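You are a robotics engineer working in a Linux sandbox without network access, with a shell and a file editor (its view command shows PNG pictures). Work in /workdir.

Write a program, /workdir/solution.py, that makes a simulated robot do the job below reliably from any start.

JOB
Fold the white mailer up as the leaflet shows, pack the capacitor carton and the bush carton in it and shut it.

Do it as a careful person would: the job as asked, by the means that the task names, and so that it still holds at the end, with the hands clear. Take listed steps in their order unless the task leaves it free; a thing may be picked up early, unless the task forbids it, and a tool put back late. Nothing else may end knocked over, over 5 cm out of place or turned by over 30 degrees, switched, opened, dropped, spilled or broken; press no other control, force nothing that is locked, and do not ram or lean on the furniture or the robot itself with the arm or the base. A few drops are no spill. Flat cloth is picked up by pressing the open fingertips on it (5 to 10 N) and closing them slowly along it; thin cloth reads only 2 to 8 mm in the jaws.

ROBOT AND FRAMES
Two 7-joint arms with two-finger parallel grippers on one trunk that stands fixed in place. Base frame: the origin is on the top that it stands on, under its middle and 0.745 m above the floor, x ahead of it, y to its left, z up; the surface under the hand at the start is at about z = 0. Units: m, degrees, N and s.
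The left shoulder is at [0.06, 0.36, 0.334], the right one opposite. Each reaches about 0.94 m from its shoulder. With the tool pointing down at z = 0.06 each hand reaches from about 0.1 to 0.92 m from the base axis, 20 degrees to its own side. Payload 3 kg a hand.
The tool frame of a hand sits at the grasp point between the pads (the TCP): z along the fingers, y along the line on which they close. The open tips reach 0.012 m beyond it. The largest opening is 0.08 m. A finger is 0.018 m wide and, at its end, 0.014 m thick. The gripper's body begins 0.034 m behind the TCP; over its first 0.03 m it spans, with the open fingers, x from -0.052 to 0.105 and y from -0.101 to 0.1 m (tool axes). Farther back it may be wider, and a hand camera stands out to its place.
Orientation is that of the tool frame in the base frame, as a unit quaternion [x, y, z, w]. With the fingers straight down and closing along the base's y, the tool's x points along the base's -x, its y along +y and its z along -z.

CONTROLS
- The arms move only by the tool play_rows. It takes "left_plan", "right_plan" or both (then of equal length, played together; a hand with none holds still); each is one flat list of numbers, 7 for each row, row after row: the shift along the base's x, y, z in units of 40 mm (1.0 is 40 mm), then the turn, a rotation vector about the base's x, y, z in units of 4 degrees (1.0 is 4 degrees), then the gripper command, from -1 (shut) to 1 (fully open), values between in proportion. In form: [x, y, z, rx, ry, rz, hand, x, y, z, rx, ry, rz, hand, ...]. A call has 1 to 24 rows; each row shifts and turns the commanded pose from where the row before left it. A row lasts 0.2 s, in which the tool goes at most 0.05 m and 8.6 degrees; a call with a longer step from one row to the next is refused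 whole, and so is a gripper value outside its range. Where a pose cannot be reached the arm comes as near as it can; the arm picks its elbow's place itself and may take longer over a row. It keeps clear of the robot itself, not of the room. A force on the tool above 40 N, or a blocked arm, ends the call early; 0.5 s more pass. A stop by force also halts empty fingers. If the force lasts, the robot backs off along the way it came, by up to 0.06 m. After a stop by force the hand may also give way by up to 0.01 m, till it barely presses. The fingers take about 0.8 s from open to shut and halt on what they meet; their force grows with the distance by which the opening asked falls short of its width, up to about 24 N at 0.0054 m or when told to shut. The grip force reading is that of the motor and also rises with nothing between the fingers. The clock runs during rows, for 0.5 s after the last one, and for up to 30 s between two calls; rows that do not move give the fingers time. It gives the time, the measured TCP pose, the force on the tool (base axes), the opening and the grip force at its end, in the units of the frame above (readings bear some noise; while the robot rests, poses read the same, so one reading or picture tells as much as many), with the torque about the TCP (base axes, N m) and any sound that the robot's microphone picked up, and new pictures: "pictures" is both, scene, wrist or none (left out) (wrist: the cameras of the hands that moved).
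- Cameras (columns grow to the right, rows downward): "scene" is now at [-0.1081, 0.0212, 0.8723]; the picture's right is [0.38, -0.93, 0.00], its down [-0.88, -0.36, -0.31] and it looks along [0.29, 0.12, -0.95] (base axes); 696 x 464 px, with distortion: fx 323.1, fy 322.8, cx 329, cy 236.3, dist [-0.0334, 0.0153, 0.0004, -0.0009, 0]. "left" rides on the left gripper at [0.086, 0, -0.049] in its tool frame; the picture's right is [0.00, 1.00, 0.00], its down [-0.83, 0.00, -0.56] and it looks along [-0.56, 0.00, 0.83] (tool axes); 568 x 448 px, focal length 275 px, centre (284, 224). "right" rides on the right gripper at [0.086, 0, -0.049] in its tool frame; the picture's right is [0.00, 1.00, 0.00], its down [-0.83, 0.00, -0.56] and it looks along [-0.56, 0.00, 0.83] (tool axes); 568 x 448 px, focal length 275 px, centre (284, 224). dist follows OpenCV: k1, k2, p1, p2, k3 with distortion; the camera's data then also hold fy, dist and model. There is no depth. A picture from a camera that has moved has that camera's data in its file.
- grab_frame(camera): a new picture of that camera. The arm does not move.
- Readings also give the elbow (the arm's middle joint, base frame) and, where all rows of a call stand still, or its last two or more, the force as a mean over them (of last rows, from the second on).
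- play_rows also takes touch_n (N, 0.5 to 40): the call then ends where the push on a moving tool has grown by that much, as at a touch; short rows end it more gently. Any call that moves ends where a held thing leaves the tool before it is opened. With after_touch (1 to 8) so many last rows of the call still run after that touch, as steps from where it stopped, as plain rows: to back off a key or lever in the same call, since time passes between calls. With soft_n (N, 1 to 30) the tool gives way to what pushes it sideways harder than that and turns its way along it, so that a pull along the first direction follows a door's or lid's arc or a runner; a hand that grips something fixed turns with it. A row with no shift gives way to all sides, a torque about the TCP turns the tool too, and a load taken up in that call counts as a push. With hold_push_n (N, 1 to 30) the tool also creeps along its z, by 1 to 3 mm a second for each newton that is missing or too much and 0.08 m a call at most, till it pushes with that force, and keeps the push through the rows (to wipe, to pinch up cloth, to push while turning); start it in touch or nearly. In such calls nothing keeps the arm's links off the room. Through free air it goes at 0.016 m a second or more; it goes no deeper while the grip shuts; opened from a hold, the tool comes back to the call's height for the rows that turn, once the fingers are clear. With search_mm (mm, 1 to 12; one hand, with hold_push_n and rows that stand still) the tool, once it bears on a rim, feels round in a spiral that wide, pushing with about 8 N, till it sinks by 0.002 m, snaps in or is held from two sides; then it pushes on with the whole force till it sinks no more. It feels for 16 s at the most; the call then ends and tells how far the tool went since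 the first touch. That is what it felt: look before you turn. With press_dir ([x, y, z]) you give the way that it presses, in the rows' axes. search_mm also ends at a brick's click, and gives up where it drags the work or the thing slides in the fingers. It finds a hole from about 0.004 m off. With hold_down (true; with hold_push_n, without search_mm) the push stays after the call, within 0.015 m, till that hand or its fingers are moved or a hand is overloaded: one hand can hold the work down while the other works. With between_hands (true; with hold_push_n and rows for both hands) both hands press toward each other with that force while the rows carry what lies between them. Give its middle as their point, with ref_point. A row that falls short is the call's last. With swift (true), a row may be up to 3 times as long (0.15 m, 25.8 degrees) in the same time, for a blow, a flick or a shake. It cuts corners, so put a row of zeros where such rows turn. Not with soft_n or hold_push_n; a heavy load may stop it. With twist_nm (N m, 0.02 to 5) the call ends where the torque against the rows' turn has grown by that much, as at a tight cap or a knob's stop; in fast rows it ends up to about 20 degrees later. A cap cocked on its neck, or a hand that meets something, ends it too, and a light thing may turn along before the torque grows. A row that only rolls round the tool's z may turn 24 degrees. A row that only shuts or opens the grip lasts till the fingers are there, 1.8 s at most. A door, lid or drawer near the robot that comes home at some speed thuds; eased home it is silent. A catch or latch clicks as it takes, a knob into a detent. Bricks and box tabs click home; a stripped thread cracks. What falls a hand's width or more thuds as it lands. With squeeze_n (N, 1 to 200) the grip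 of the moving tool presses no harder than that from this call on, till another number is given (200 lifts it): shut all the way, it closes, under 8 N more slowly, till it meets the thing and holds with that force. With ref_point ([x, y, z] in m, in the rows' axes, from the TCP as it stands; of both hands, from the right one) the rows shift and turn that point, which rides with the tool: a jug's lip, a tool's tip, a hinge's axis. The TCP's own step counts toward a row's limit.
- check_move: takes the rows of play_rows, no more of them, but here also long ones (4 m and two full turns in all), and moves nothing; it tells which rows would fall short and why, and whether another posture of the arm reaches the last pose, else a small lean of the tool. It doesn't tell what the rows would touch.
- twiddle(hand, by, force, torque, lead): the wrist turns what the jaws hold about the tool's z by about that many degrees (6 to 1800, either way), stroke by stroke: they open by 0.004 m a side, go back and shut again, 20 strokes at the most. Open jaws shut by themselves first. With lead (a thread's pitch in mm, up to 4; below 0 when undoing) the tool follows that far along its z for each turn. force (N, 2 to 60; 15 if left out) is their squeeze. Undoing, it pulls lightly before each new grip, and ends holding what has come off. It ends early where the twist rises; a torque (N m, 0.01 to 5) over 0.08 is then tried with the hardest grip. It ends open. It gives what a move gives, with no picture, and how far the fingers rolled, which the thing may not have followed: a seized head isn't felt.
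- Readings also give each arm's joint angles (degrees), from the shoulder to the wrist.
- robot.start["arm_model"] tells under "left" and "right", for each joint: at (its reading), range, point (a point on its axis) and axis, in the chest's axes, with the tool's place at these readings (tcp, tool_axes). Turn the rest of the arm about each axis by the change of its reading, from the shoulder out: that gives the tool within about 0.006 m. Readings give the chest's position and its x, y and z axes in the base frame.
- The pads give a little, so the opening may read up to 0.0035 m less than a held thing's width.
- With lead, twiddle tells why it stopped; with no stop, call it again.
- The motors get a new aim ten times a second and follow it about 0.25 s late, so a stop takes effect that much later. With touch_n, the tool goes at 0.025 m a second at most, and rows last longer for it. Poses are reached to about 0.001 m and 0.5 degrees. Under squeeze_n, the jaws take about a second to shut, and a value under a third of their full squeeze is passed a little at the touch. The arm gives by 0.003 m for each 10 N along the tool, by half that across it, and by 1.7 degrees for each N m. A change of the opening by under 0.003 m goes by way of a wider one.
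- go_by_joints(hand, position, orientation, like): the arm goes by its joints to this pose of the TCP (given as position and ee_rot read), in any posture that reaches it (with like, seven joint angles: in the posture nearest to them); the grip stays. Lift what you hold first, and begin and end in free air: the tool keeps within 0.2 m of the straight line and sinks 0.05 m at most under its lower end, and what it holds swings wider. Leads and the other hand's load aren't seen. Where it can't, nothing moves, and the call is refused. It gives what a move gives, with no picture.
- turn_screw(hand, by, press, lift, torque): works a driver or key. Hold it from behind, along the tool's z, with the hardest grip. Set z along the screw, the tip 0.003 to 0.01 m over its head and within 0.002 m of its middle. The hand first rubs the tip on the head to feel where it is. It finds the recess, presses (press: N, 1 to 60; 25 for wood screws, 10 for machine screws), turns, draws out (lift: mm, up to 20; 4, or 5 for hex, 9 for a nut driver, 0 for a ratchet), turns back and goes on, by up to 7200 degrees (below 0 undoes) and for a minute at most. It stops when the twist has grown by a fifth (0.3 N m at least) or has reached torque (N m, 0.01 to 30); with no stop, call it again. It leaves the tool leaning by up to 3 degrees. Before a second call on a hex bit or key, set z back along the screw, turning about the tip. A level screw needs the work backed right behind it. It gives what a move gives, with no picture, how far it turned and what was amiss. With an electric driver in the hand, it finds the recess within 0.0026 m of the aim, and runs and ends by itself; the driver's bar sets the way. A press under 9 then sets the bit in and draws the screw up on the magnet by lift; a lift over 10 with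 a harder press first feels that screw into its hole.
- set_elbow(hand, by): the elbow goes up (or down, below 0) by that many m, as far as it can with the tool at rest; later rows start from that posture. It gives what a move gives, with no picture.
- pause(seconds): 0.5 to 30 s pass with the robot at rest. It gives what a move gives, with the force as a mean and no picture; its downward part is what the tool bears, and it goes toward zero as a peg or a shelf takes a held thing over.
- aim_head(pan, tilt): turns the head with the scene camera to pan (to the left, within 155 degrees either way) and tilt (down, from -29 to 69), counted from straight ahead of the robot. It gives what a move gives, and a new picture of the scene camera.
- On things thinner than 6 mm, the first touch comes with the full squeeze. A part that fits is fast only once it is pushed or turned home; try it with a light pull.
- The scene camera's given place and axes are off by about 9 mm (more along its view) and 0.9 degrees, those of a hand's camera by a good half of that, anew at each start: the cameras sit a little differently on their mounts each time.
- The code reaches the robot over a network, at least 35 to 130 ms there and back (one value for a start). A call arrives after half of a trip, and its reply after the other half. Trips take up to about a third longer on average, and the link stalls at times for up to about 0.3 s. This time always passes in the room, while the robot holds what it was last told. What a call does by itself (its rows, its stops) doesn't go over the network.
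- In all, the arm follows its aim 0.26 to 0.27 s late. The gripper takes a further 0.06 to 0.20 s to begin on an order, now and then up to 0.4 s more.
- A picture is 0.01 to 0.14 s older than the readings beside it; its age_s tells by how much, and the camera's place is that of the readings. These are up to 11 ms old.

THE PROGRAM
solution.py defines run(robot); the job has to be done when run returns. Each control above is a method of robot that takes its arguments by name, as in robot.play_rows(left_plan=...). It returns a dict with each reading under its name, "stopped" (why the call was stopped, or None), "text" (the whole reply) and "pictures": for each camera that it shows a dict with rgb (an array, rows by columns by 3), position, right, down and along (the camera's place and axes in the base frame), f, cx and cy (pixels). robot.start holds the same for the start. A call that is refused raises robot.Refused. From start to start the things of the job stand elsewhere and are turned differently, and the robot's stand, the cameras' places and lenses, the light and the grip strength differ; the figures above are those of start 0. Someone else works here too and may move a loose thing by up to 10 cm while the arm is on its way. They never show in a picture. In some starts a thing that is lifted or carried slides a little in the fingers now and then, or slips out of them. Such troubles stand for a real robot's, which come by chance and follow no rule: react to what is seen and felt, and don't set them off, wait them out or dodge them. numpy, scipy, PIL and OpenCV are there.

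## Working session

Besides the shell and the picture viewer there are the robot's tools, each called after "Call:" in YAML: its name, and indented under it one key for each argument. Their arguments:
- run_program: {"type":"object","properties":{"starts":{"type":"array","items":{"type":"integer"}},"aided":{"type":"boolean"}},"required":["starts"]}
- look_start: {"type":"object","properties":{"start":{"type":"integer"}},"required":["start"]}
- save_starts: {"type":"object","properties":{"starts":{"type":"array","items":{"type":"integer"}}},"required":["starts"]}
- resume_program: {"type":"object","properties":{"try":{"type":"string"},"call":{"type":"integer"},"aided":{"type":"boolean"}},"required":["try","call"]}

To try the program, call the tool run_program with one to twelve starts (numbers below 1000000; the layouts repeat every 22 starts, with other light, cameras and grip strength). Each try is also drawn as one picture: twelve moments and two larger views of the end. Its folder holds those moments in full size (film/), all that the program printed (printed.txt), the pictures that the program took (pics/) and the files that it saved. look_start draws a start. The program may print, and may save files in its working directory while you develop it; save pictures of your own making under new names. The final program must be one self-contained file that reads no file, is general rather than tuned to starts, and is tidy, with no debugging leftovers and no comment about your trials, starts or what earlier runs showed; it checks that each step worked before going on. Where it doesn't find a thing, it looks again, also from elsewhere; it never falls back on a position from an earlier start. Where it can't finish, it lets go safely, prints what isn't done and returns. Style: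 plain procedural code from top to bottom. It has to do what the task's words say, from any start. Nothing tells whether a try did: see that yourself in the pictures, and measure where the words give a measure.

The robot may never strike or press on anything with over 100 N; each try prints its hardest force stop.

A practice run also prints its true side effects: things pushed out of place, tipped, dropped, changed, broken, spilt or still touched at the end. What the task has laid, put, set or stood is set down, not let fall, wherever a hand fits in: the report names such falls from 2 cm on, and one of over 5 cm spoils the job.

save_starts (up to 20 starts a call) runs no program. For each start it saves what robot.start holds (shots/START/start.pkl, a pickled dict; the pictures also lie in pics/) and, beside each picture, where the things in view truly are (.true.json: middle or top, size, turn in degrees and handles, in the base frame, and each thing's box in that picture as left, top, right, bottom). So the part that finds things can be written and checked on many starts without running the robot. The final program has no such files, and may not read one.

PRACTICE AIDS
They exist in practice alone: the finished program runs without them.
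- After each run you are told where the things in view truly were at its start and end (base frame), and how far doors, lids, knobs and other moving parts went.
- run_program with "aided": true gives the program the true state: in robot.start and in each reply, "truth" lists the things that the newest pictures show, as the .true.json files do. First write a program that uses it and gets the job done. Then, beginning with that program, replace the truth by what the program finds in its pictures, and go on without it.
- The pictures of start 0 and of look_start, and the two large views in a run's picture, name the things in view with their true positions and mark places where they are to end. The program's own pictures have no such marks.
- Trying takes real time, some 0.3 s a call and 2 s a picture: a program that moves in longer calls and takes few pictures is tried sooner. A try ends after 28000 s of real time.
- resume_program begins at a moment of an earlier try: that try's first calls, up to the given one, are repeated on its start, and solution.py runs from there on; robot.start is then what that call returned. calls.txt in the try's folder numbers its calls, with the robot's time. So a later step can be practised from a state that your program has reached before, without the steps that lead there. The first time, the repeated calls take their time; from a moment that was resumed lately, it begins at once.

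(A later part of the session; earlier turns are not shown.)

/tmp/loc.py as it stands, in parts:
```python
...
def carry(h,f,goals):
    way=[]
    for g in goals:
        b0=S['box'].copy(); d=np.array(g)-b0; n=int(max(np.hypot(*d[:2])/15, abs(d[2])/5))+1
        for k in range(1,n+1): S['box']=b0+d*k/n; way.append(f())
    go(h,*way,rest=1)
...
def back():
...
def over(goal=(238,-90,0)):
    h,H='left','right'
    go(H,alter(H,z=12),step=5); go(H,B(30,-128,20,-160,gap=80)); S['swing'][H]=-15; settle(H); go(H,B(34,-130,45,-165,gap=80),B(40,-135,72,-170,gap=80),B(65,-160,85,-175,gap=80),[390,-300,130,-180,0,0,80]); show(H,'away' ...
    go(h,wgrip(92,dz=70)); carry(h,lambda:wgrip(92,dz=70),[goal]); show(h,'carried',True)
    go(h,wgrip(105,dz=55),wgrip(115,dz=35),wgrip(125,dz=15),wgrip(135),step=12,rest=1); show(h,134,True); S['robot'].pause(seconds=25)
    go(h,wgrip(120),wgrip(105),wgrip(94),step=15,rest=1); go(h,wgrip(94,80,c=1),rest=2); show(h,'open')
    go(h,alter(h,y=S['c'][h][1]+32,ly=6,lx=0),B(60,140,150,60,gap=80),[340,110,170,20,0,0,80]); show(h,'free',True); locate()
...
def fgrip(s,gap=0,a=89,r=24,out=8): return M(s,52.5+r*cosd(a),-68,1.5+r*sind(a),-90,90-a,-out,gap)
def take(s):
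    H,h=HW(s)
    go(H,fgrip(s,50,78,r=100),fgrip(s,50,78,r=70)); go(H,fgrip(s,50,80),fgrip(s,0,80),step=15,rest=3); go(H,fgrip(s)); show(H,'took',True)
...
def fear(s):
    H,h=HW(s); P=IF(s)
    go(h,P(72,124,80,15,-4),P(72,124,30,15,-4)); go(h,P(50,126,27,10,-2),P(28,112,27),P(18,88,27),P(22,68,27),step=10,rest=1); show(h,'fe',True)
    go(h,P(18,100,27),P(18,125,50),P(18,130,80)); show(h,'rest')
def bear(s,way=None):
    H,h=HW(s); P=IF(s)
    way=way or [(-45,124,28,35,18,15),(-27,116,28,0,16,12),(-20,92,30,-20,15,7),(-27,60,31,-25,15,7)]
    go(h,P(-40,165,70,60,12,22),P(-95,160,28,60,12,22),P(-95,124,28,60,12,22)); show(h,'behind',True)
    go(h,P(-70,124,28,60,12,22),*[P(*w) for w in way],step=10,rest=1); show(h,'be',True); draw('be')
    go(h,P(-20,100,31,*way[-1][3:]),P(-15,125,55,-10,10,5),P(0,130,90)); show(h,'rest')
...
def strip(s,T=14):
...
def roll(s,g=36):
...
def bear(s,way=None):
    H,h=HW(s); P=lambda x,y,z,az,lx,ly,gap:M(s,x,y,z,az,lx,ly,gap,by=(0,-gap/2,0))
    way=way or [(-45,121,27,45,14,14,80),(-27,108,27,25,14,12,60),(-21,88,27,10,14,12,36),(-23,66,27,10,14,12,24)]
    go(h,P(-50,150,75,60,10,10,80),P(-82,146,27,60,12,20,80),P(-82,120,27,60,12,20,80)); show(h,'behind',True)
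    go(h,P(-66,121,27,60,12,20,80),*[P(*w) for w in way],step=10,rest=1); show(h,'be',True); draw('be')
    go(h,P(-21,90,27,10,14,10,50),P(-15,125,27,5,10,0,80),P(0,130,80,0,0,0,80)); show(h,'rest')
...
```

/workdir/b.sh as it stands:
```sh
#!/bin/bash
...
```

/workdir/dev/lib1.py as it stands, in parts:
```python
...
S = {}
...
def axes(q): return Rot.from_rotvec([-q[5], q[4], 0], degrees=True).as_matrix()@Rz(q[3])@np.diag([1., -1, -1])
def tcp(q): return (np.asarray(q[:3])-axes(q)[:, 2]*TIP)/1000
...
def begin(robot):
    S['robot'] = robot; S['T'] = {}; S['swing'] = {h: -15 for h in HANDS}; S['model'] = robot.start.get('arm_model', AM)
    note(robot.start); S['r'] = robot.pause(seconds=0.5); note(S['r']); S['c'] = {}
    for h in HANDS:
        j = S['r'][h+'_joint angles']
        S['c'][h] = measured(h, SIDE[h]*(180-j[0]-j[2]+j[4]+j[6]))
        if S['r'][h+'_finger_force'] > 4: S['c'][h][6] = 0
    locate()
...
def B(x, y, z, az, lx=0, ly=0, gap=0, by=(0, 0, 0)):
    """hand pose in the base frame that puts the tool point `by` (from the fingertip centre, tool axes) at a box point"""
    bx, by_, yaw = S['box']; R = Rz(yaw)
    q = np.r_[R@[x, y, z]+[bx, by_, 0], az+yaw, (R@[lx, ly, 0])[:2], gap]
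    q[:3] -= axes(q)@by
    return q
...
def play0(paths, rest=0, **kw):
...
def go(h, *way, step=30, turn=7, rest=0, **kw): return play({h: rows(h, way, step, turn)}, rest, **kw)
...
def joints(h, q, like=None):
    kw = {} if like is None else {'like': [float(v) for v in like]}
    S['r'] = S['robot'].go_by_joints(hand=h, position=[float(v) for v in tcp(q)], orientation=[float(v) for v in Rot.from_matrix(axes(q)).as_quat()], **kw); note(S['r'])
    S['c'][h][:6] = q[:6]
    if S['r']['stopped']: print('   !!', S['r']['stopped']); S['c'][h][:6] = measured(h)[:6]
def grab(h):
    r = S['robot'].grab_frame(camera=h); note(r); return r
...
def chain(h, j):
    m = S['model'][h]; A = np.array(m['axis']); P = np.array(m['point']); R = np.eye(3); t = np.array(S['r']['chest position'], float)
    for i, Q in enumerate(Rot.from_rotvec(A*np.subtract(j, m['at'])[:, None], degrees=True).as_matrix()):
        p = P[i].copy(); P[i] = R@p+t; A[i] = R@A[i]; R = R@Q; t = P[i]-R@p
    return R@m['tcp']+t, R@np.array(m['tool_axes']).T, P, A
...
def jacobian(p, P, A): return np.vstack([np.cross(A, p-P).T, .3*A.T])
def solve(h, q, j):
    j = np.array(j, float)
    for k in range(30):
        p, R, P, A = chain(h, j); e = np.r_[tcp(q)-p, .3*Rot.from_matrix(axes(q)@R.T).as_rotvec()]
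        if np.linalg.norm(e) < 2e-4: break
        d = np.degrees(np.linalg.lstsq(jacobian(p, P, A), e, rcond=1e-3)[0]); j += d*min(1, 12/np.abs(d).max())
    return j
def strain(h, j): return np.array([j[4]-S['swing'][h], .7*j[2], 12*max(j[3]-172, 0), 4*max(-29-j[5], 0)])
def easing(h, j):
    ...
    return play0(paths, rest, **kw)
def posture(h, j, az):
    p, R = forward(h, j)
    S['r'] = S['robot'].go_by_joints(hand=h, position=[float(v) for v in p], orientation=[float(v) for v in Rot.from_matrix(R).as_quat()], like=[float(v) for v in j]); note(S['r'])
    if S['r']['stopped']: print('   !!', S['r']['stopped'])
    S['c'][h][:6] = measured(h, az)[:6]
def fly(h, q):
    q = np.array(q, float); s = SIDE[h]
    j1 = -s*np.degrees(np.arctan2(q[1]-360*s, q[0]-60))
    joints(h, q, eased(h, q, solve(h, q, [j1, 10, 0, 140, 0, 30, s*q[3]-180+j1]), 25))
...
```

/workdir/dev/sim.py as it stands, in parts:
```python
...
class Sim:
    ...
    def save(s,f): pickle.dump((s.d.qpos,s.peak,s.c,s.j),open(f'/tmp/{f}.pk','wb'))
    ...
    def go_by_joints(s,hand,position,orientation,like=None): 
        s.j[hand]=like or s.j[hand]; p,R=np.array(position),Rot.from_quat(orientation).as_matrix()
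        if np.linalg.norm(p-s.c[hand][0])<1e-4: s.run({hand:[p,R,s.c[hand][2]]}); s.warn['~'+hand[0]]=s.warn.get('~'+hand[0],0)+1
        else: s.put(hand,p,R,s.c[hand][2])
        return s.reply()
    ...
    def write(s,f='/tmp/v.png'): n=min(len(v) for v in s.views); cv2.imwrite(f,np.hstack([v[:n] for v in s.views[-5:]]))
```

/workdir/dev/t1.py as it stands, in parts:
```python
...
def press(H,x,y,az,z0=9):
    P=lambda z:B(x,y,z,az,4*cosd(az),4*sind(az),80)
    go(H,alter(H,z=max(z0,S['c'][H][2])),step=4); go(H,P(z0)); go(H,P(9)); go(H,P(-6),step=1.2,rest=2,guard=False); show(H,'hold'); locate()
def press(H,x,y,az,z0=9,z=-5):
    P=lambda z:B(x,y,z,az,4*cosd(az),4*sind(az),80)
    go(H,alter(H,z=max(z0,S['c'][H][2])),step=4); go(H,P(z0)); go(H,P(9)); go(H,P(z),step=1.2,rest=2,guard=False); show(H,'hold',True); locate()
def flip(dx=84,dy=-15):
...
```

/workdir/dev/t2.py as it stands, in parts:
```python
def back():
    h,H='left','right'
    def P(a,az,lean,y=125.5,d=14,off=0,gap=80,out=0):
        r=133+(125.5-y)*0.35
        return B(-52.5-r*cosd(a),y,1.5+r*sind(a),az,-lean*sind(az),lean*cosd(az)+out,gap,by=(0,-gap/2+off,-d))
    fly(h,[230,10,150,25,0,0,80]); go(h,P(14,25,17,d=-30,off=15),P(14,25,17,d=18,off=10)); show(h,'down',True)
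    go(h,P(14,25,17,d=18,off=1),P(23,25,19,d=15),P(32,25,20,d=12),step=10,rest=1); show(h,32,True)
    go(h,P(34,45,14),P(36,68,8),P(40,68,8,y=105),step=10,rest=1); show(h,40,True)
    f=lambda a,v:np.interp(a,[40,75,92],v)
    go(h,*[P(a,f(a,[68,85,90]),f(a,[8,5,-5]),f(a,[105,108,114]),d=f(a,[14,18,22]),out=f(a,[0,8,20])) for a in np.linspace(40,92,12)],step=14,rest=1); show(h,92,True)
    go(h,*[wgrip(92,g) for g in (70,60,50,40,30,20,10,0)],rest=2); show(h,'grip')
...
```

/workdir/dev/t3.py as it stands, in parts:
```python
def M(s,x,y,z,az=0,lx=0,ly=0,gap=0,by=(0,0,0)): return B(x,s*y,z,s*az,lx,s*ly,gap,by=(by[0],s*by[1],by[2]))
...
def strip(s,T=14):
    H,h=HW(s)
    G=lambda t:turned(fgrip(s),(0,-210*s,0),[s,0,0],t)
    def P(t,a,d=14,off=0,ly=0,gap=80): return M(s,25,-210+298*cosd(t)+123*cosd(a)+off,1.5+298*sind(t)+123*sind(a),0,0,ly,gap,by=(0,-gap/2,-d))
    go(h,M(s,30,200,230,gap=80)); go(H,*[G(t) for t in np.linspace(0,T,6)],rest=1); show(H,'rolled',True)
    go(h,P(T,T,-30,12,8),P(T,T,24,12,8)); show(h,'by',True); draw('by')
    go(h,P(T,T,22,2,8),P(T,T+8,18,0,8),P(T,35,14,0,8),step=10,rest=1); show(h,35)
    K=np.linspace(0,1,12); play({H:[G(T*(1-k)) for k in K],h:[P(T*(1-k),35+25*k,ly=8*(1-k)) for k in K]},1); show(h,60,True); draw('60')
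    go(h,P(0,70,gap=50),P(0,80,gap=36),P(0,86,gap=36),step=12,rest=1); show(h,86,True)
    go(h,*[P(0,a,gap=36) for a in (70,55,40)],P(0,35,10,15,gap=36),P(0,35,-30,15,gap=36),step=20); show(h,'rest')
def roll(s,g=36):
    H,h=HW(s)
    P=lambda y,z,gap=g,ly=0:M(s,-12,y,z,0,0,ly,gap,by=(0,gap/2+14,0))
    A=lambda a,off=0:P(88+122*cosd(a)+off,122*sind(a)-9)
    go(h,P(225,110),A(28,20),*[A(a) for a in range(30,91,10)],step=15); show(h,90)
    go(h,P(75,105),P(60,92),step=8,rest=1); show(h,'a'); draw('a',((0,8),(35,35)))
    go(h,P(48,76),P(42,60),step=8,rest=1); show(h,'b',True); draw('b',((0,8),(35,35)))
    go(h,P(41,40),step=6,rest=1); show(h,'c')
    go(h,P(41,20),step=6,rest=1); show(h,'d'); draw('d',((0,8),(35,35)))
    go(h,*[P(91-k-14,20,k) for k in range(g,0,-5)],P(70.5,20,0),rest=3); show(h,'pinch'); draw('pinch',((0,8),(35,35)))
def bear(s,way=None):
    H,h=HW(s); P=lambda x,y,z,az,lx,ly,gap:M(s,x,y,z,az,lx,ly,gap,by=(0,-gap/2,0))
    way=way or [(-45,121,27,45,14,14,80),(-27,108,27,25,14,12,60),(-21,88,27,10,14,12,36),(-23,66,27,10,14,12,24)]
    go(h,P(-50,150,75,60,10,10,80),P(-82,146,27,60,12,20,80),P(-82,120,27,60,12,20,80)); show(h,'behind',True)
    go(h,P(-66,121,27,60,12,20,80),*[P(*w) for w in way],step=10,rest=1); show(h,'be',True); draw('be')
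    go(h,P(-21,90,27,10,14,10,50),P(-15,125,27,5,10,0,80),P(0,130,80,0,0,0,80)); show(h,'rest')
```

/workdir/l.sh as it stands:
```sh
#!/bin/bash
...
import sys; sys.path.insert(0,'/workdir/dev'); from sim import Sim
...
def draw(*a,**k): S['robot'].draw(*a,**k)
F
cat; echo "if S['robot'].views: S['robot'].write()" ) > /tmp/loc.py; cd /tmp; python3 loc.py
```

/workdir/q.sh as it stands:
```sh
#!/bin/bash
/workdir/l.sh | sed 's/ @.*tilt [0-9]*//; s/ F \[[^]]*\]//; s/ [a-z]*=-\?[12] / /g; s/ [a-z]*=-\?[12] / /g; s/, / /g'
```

```bash
cd /workdir && ./q.sh <<'E' > /tmp/o.txt
begin(Sim((292,-108,0),{'front wall':145,'back wall':38})); S['swing']['right']=-60
fly('right',B(10,-126,14,-160,gap=80)); press('right',28,-124,-160); back(); over(); S['robot'].save('over')
fly('right',[360,-150,150,-100,0,0,80])
take(1); carry('right',lambda:fgrip(1),[(255,-65,0)]); bear(1); fear(1); strip(1); roll(1)
E
sed -E 's/ [a-zFB]+=-?[0-9]+//g; s/ \|[+-]//g' /tmp/o.txt
```

```text
hold w80 [59 30 -43 165 -60 -23 60] :: 
down w80 [46 21 22 148 -121 9 31] ::  !Lj5:121 !~l:1
32 w80 [28 13 37 152 -111 7 18] ::  !Lj5:118 !~l:1
40 w80 [83 5 -11 159 -25 12 -16] ::  !Lj5:104 !~l:7
92 w80 [58 2 3 155 61 16 -87] ::  !~l:1
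grip w-0 :: 
away w80 [19 -13 -10 168 -5 26 14] :: L.block/tuckflap:10.1 !~r:2 !Rj4:174
carried w-0 [91 -26 -31 173 -9 14 -20] :: L.block/tuckflap:9.6 !~l:3 !Lj4:173
134 w0 [146 -49 -113 146 -5 39 -42] :: L.block/tuckflap:8.1 -backear/floor:8.2 +backear/floor:8.2 !~l:1
open w80 :: -backear/floor:7.2 +backear/floor:7.2
free w80 [63 -15 -23 160 -10 35 -111] ::  !~l:2
took w3 [6 14 23 171 -13 -8 -44] ::  !~r:4
behind w80 [54 15 14 154 99 16 -151] ::  !~l:1 !Lj5:101
be w24 [0 31 47 153 -30 8 -97] :: L.tip-/+backear:2.3 !Lj5:97 !~l:4 !gap1L.bodyR.block
rest w80 :: L.tip-/+backear:1.5 !gap1L.bodyR.block !~l:1
fe w80 [37 16 13 157 -25 8 -107] :: L.fin+/+frontear:3.2 L.tip+/+frontear:0.8 !gap26L.bodyR.block !~l:1
rest w80 :: L.fin+/+frontear:1.9 !~l:1
rolled w3 [-38 20 54 172 -32 -10 -45] ::  !Lelbowback:26
by w80 [88 -3 -36 170 27 7 -153] ::  !Lelbowback:12 !~l:1
35 w80 :: 
60 w80 [57 1 -2 159 0 20 -125] ::  !~l:1
86 w36 [59 2 -1 154 0 24 -122] ::  !gap23L.bodyR.wrist
rest w36 ::  !gap23L.bodyR.wrist
90 w36 ::  !L-SHORT:84 !Lj4:179 !~l:7 !Lj5:88
a w36 :: 
b w36 [69 10 -6 156 4 14 -120] ::  !gap24L.bodyR.block
c w36 ::  !gap20L.bodyR.block !~l:1
d w36 ::  !gap19L.bodyR.block
pinch w8 ::  !gap19L.bodyR.block
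```

```bash
cd /workdir && python3 - <<'E'
s=open('dev/lib1.py').read()
a=s.index("def strain("); b=s.index("def posture(")
s=s[:a]+'''def strain(h, j): return np.array([j[4]-S['swing'][h], .5*j[2], 2*max(abs(j[2])-60, 0), 12*max(j[3]-172, 0), 4*max(-29-j[5], 0)])
def eased(h, q, j, steps=4):
    j = np.array(j, float)
    for k in range(steps):
        p, R, P, A = chain(h, j); e = np.degrees(np.r_[tcp(q)-p, .3*Rot.from_matrix(axes(q)@R.T).as_rotvec()]); s = strain(h, j)
        G = np.array([strain(h, j+u)-s for u in np.eye(7)]).T
        d = np.linalg.lstsq(np.vstack([1000*jacobian(p, P, A), G, .5*np.eye(7)]), np.r_[1000*e, -s, np.zeros(7)], rcond=None)[0]; j += d*min(1, 12/np.abs(d).max())
    return solve(h, q, j)
def hop(h, q, to):
    j = np.array(S['r'][h+'_joint angles']); q0 = S['c'][h].copy(); n = int(np.abs(to-j).max()/30)+1
    for t in np.arange(1, n+1)/n: joints(h, q0+(q-q0)*t, solve(h, q0+(q-q0)*t, j+(to-j)*t))
def settle(h):
    q = S['c'][h].copy(); hop(h, q, eased(h, q, S['r'][h+'_joint angles'], 20))
def play(paths, rest=0, guard=True, **kw):
    n = max(len(v) for v in paths.values()); paths = {h: list(v)+[v[-1]]*(n-len(v)) for h, v in paths.items()}
    free = {h: S['r'][h+'_joint angles'] for h in paths}; best = dict(free)
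    for i in range(n if guard else 0):
        free = {h: solve(h, v[i], free[h]) for h, v in paths.items()}; best = {h: eased(h, v[i], best[h]) for h, v in paths.items()}
        bad = [h for h in paths if np.linalg.norm(strain(h, free[h])) > max(35, 18+np.linalg.norm(strain(h, best[h])))]
        if bad:
            if i and not play0({h: v[:i] for h, v in paths.items()}, **kw): return False
            for h in bad:
                if len(paths) == 1: hop(h, paths[h][i], best[h])
                else: settle(h)
            if i == 0 and len(paths) > 1: return play0({h: v[:1] for h, v in paths.items()}, **kw) and (n == 1 or play({h: v[1:] for h, v in paths.items()}, rest, **kw))
            return play({h: v[min(i+(len(paths) == 1), n-1):] for h, v in paths.items()}, rest, i < n-1, **kw)
    return play0(paths, rest, **kw)
'''+s[b:]
open('dev/lib1.py','w').write(s)
s=open('dev/sim.py').read()
s=s.replace("if np.linalg.norm(p-s.c[hand][0])<1e-4:","if np.linalg.norm(p-s.c[hand][0])<.04:")
open('dev/sim.py','w').write(s)
s=open('dev/t3.py').read()
s=s.replace("go(h,P(225,110),A(28,20),*[A(a) for a in range(30,91,10)]","go(h,P(185,100),P(206,85),A(32,12),*[A(a) for a in range(40,91,10)]").replace(",P(0,35,10,15,gap=36),P(0,35,-30,15,gap=36)",",P(0,38,10,5,gap=36),P(0,38,-25,10,gap=36)")
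s=s.replace("(-21,88,27,10,14,12,36),(-23,66,27,10,14,12,24)","(-21,88,27,5,12,12,36),(-23,66,27,-5,10,14,24)").replace("P(-21,90,27,10,14,10,50)","P(-21,90,27,0,10,10,50)")
open('dev/t3.py','w').write(s)
E
time ./q.sh <<'E' > /tmp/o.txt
begin(Sim((292,-108,0),{'front wall':145,'back wall':38})); S['swing']['right']=-60
fly('right',B(10,-126,14,-160,gap=80)); press('right',28,-124,-160); back(); over(); S['robot'].save('over')
fly('right',[360,-150,150,-100,0,0,80])
take(1); carry('right',lambda:fgrip(1),[(255,-70,0)]); bear(1); fear(1); strip(1); roll(1)
E
sed -E 's/ [a-zFB]+=-?[0-9]+//g; s/ \|[+-]//g' /tmp/o.txt
```

```text
hold w80 [58 29 -42 165 -59 -22 58] :: 
down w80 [72 20 0 145 -132 2 48] ::  !Lj5:132
32 w80 [78 11 -11 148 -124 -1 37] ::  !Lj5:130
40 w80 [119 6 -44 160 -11 11 -26] ::  !Lj5:110 !~l:2
92 w80 [128 6 -66 154 69 21 -92] :: 
grip w-0 :: 
away w80 [-2 -14 14 168 8 26 5] :: L.block/tuckflap:9.6 !~r:2 !Rj4:174
carried w-0 [84 -25 -18 173 9 14 -32] :: L.block/tuckflap:10.4 !Lj4:173
134 w-0 [101 32 -59 139 72 81 -94] :: L.block/tuckflap:10.2 -backear/floor:7.7 +backear/floor:7.7
open w80 :: L.block/tuckflap:1.0 -backear/floor:6.8 +backear/floor:6.8 !~l:5
free w80 [73 -17 -34 159 -16 35 -107] :: 
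took w3 [7 14 23 171 -14 -8 -44] ::  !~r:5
behind w80 [96 16 -27 154 101 26 -147] ::  !Lj5:102
be w24 [12 26 40 156 -13 0 -123] :: L.tip-/+backear:2.1 !Lj5:99 !~l:6 !gap16L.bodyR.block
rest w80 :: L.tip-/+backear:1.2 !gap12L.bodyR.block
fe w80 [45 16 7 157 -14 8 -114] :: L.fin+/+frontear:3.2 L.tip+/+frontear:0.8 !gap26L.bodyR.block !~l:2
rest w80 :: L.fin+/+frontear:2.0
rolled w3 [-40 20 54 172 -34 -10 -45] ::  !Lelbowback:45
by w80 [96 -3 -43 169 25 7 -152] ::  !Lelbowback:30 !~l:2
35 w80 :: 
60 w80 [87 2 -30 158 3 20 -127] :: 
86 w36 [88 3 -29 154 3 24 -124] ::  !gap23L.bodyR.wrist
rest w36 :: 
90 w36 ::  !Lj4:174 !L-SHORT:38
a w36 ::  !~l:2
b w36 [86 11 -20 155 14 15 -127] ::  !gap24L.bodyR.block
c w36 ::  !gap20L.bodyR.block !~l:2
d w36 ::  !gap19L.bodyR.block
pinch w8 ::  !gap19L.bodyR.block
real	0m28.143s
user	0m28.001s
sys	0m0.102s
```

```bash
cd /workdir && python3 - <<'E'
s=open('dev/t3.py').read()
s=s.replace("P=lambda y,z,gap=g,ly=0:M(s,-12,","P=lambda y,z,gap=g,ly=0:M(s,np.interp(y,[80,170],[-12,30]),")
open('dev/t3.py','w').write(s)
s=open('dev/t2.py').read()
s=s.replace("fly(h,[230,10,150,25,0,0,80]); go(h,P(14,25,17,d=-30,off=15),P(14,25,17,d=18,off=10))","S['swing'][h]=0; fly(h,[190,0,150,15,0,0,80]); go(h,P(14,12,19,d=-30,off=15),P(14,12,19,d=18,off=10))").replace("P(14,25,17,d=18,off=1),P(23,25,19,d=15)","P(14,16,19,d=18,off=1),P(23,20,20,d=15)")
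open('dev/t2.py','w').write(s)
E
./b.sh <<'E'
def main():
    S['c']['right']=B(-37,28,-6,-180,4,gap=80)
    flip(); back(); over()
    fly('right',[360,-150,150,-100,0,0,80])
    take(1); carry('right',lambda:fgrip(1),[(255,-70,0)]); bear(1); fear(1); strip(1); roll(1); grab('scene')
E
```

```text
(no output)
```

Call:
resume_program:
  try: "056_start0"
  call: 30
  aided: true

```text
start 0: the program crashed; ended at 95 s after 10 calls; force stops 2, the hardest at 40 N; side effects: spares mailer back is still touched; picture: runs/074_start0/film.png
truly, at the start (base frame, m): white mailer middle [0.19, -0.055, 0.002], turned 111.0 degrees; capacitor carton middle [0.035, 0.228, 0.009], turned -47.0 degrees; white mailer inside top [0.187, -0.057, 0.003], turned 111.0 degrees; bush carton middle [0.17, 0.215, 0.009], turned -129.0 degrees; mailer leaflet middle [0.495, -0.199, 0.133], turned -80.0 degrees; yellow t-shirt middle [0.311, 0.308, 0.032], its own corners (two of the hem, then the upper outer ends) [[0.29, 0.365, 0.001], [0.337, 0.315, 0.001], [0.301, 0.202, 0.004], [0.275, 0.28, 0.001]], the middle of its top edge [0.278, 0.293, 0.059], 18% lying open; switch base leaflet middle [0.579, 0.662, 0.468], turned -90.0 degrees; green shorts middle [0.601, 0.264, 0.031], its own corners (two of the hem, then the upper outer ends) [[0.638, 0.233, 0.001], [0.675, 0.33, 0.002], [0.484, 0.33, 0.002], [0.559, 0.211, 0.002]], the middle of its top edge [0.5, 0.178, 0.001], 22% lying open; white mailer left front ear middle [0.304, -0.127, 0.002], turned to -0.0 degrees (shut 90.0, open 0.0); white mailer front wall middle [0.267, -0.026, 0.002], turned to 0.0 degrees (shut 90.0, open 0.0); white mailer right front ear middle [0.227, 0.075, 0.002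], turned to -0.0 degrees (shut 90.0, open 0.0); white mailer left outer wall middle [0.233, -0.165, 0.002], turned to -0.0 degrees (shut 90.0, open 0.0); white mailer left wall top middle [0.245, -0.196, 0.002], turned to 0.0 degrees (shut 90.0, open 0.0); white mailer left inner wall middle [0.256, -0.226, 0.002], turned to 0.0 degrees (shut 90.0, open 0.0)
truly, at the end (base frame, m): white mailer middle [0.194, -0.112, 0.002], turned 90.0 degrees; capacitor carton middle [0.035, 0.228, 0.009], turned -47.0 degrees; white mailer inside top [0.19, -0.112, 0.003], turned 90.0 degrees; bush carton middle [0.17, 0.215, 0.009], turned -129.0 degrees; white mailer back wall middle [0.112, -0.111, 0.002], turned to 0.1 degrees (shut 90.0, open 0.0); white mailer front wall middle [0.254, -0.112, 0.03], turned to 75.6 degrees (shut 90.0, open 0.0); white mailer right back ear middle [0.114, -0.004, 0.002], turned to 0.2 degrees (shut 90.0, open 0.0); white mailer lid middle [0.032, -0.111, 0.002], turned to -0.0 degrees (shut 90.0, open 0.0); white mailer right front ear middle [0.254, -0.004, 0.029], turned to 0.1 degrees (shut 90.0, open 0.0); white mailer right outer wall middle [0.194, 0.006, 0.002], turned to 0.2 degrees (shut 90.0, open 0.0); white mailer right lid wing middle [0.031, -0.013, 0.002], turned to 0.2 degrees (shut 90.0, open 0.0); white mailer right wall top middle [0.194, 0.039, 0.002], turned to 0.0 degrees (shut 90.0, open 0.0); white mailer left lid wing middle [0.031, -0.21, 0.002], turned to 0.1 degrees (shut 90.0, open 0.0); white mailer tuck flap middle [-0.045, -0.111, 0.002], turned to -0.0 degrees (shut 90.0, open 0.0); white mailer right inner wall middle [0.194, 0.072, 0.002], turned to 0.0 degrees (shut 90.0, open 0.0); mailer leaflet middle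 [0.495, -0.199, 0.133], turned -80.0 degrees
truly, parts that move: white mailer left front ear turns from 90 (shut) to 0 (open) degrees: -0 at the start, -0 to -0 on the way, -0 at the end; white mailer front wall turns from 90 (shut) to 0 (open) degrees: 0 at the start, 0 to 75.8 on the way, 75.6 at the end; white mailer right front ear turns from 90 (shut) to 0 (open) degrees: -0 at the start, -0 to 0.1 on the way, 0.1 at the end; white mailer left outer wall turns from 90 (shut) to 0 (open) degrees: -0 at the start, -0 to -0 on the way, -0 at the end; white mailer left wall top turns from 90 (shut) to 0 (open) degrees: 0 at the start, 0 to 0 on the way, 0 at the end; white mailer left inner wall turns from 90 (shut) to 0 (open) degrees: 0 at the start, 0 to 0 on the way, 0 at the end; white mailer back wall turns from 90 (shut) to 0 (open) degrees: 0 at the start, 0 to 0.1 on the way, 0.1 at the end; white mailer right back ear turns from 90 (shut) to 0 (open) degrees: 0.2 at the start, 0.2 to 0.2 on the way, 0.2 at the end
   !! stopped (right hand): the force on the tool passed its limit at 40 N (the readings are from after the stop); the commanded pose is now the measured one
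   !! stopped (right hand): the force on the tool passed its limit at 40 N (the readings are from after the stop); the commanded pose is now the measured one
hold r [-66.5  19.4   2.9] e [-0.5 -0.6  6.9] F [-8.1 -2.8 27.2] w80 F=76 |+ |- @[ 194. -112.    2.] 0 tilt 0 J [ 61  16  10 172  -5  -7  75]
Traceback (most recent call last):
  File "solution.py", line 12, in run
    try: main()
         ~~~~^^
  File "solution.py", line 346, in main
    flip(); back(); over()
    ~~~~^^
  File "solution.py", line 266, in flip
    go(h,Q(0,130,-20),Q(0,125,-4)); go(h,Q(0,110),step=4); go(h,Q(0,102),step=1.2,rest=1); show(h,'push',True)
    ~~^^^^^^^^^^^^^^^^^^^^^^^^^^^^
  File "solution.py", line 94, in go
    def go(h, *way, step=30, turn=7, rest=0, **kw): return play({h: rows(h, way, step, turn)}, rest, **kw)
                                                           ~~~~^^^^^^^^^^^^^^^^^^^^^^^^^^^^^^^^^^^^^^^^^^^
  File "solution.py", line 148, in play
    if len(paths) == 1: hop(h, paths[h][i], best[h])
                        ~~~^^^^^^^^^^^^^^^^^^^^^^^^^
  File "solution.py", line 136, in hop
    for t in np.arange(1, n+1)/n: joints(h, q0+(q-q0)*t, solve(h, q0+(q-q0)*t, j+(to-j)*t))
                                  ~~~~~~^^^^^^^^^^^^^^^^^^^^^^^^^^^^^^^^^^^^^^^^^^^^^^^^^^^
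  File "solution.py", line 103, in joints
    S['r'] = S['robot'].go_by_joints(hand=h, position=[float(v) for v in tcp(q)], orientation=[float(v) for v in Rot.from_matrix(axes(q)).as_quat()], **kw); note(S['r'])
             ~~~~~~~~~~~~~~~~~~~~~~~^^^^^^^^^^^^^^^^^^^^^^^^^^^^^^^^^^^^^^^^^^^^^^^^^^^^^^^^^^^^^^^^^^^^^^^^^^^^^^^^^^^^^^^^^^^^^^^^^^^^^^^^^^^^^^^^^^^^^^^
Refused: it found no way there; nothing moved
```

```bash
cd /workdir; ls; ls dev; cat b.sh l.sh q.sh
```

```text
b.sh
dev
l.sh
pics
q.sh
runs
shots
solution.py
start0
kin.py
layouts.py
lib0.py
lib1.py
mont.py
post.py
s1.py
s2.py
s3.py
sim.py
t1.py
t2.py
t3.py
vis.py
#!/bin/bash
cat dev/lib1.py dev/s1.py dev/s2.py dev/t1.py dev/t2.py dev/t3.py > solution.py; cat >> solution.py
#!/bin/bash
( cat dev/lib1.py dev/s1.py dev/s2.py dev/t1.py dev/t2.py dev/t3.py; cat <<'F'
import sys; sys.path.insert(0,'/workdir/dev'); from sim import Sim
def show(h,tag='',J=False): print(tag,'F',force(h),f"w{measured(h)[6]:.0f}",angles(),*([np.round(S['r'][h+'_joint angles']).astype(int).tolist()] if J else []),'::',S['robot'].contacts())
def draw(*a,**k): S['robot'].draw(*a,**k)
F
cat; echo "if S['robot'].views: S['robot'].write()" ) > /tmp/loc.py; cd /tmp; python3 loc.py
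#!/bin/bash
/workdir/l.sh | sed 's/ @.*tilt [0-9]*//; s/ F \[[^]]*\]//; s/ [a-z]*=-\?[12] / /g; s/ [a-z]*=-\?[12] / /g; s/, / /g'
```

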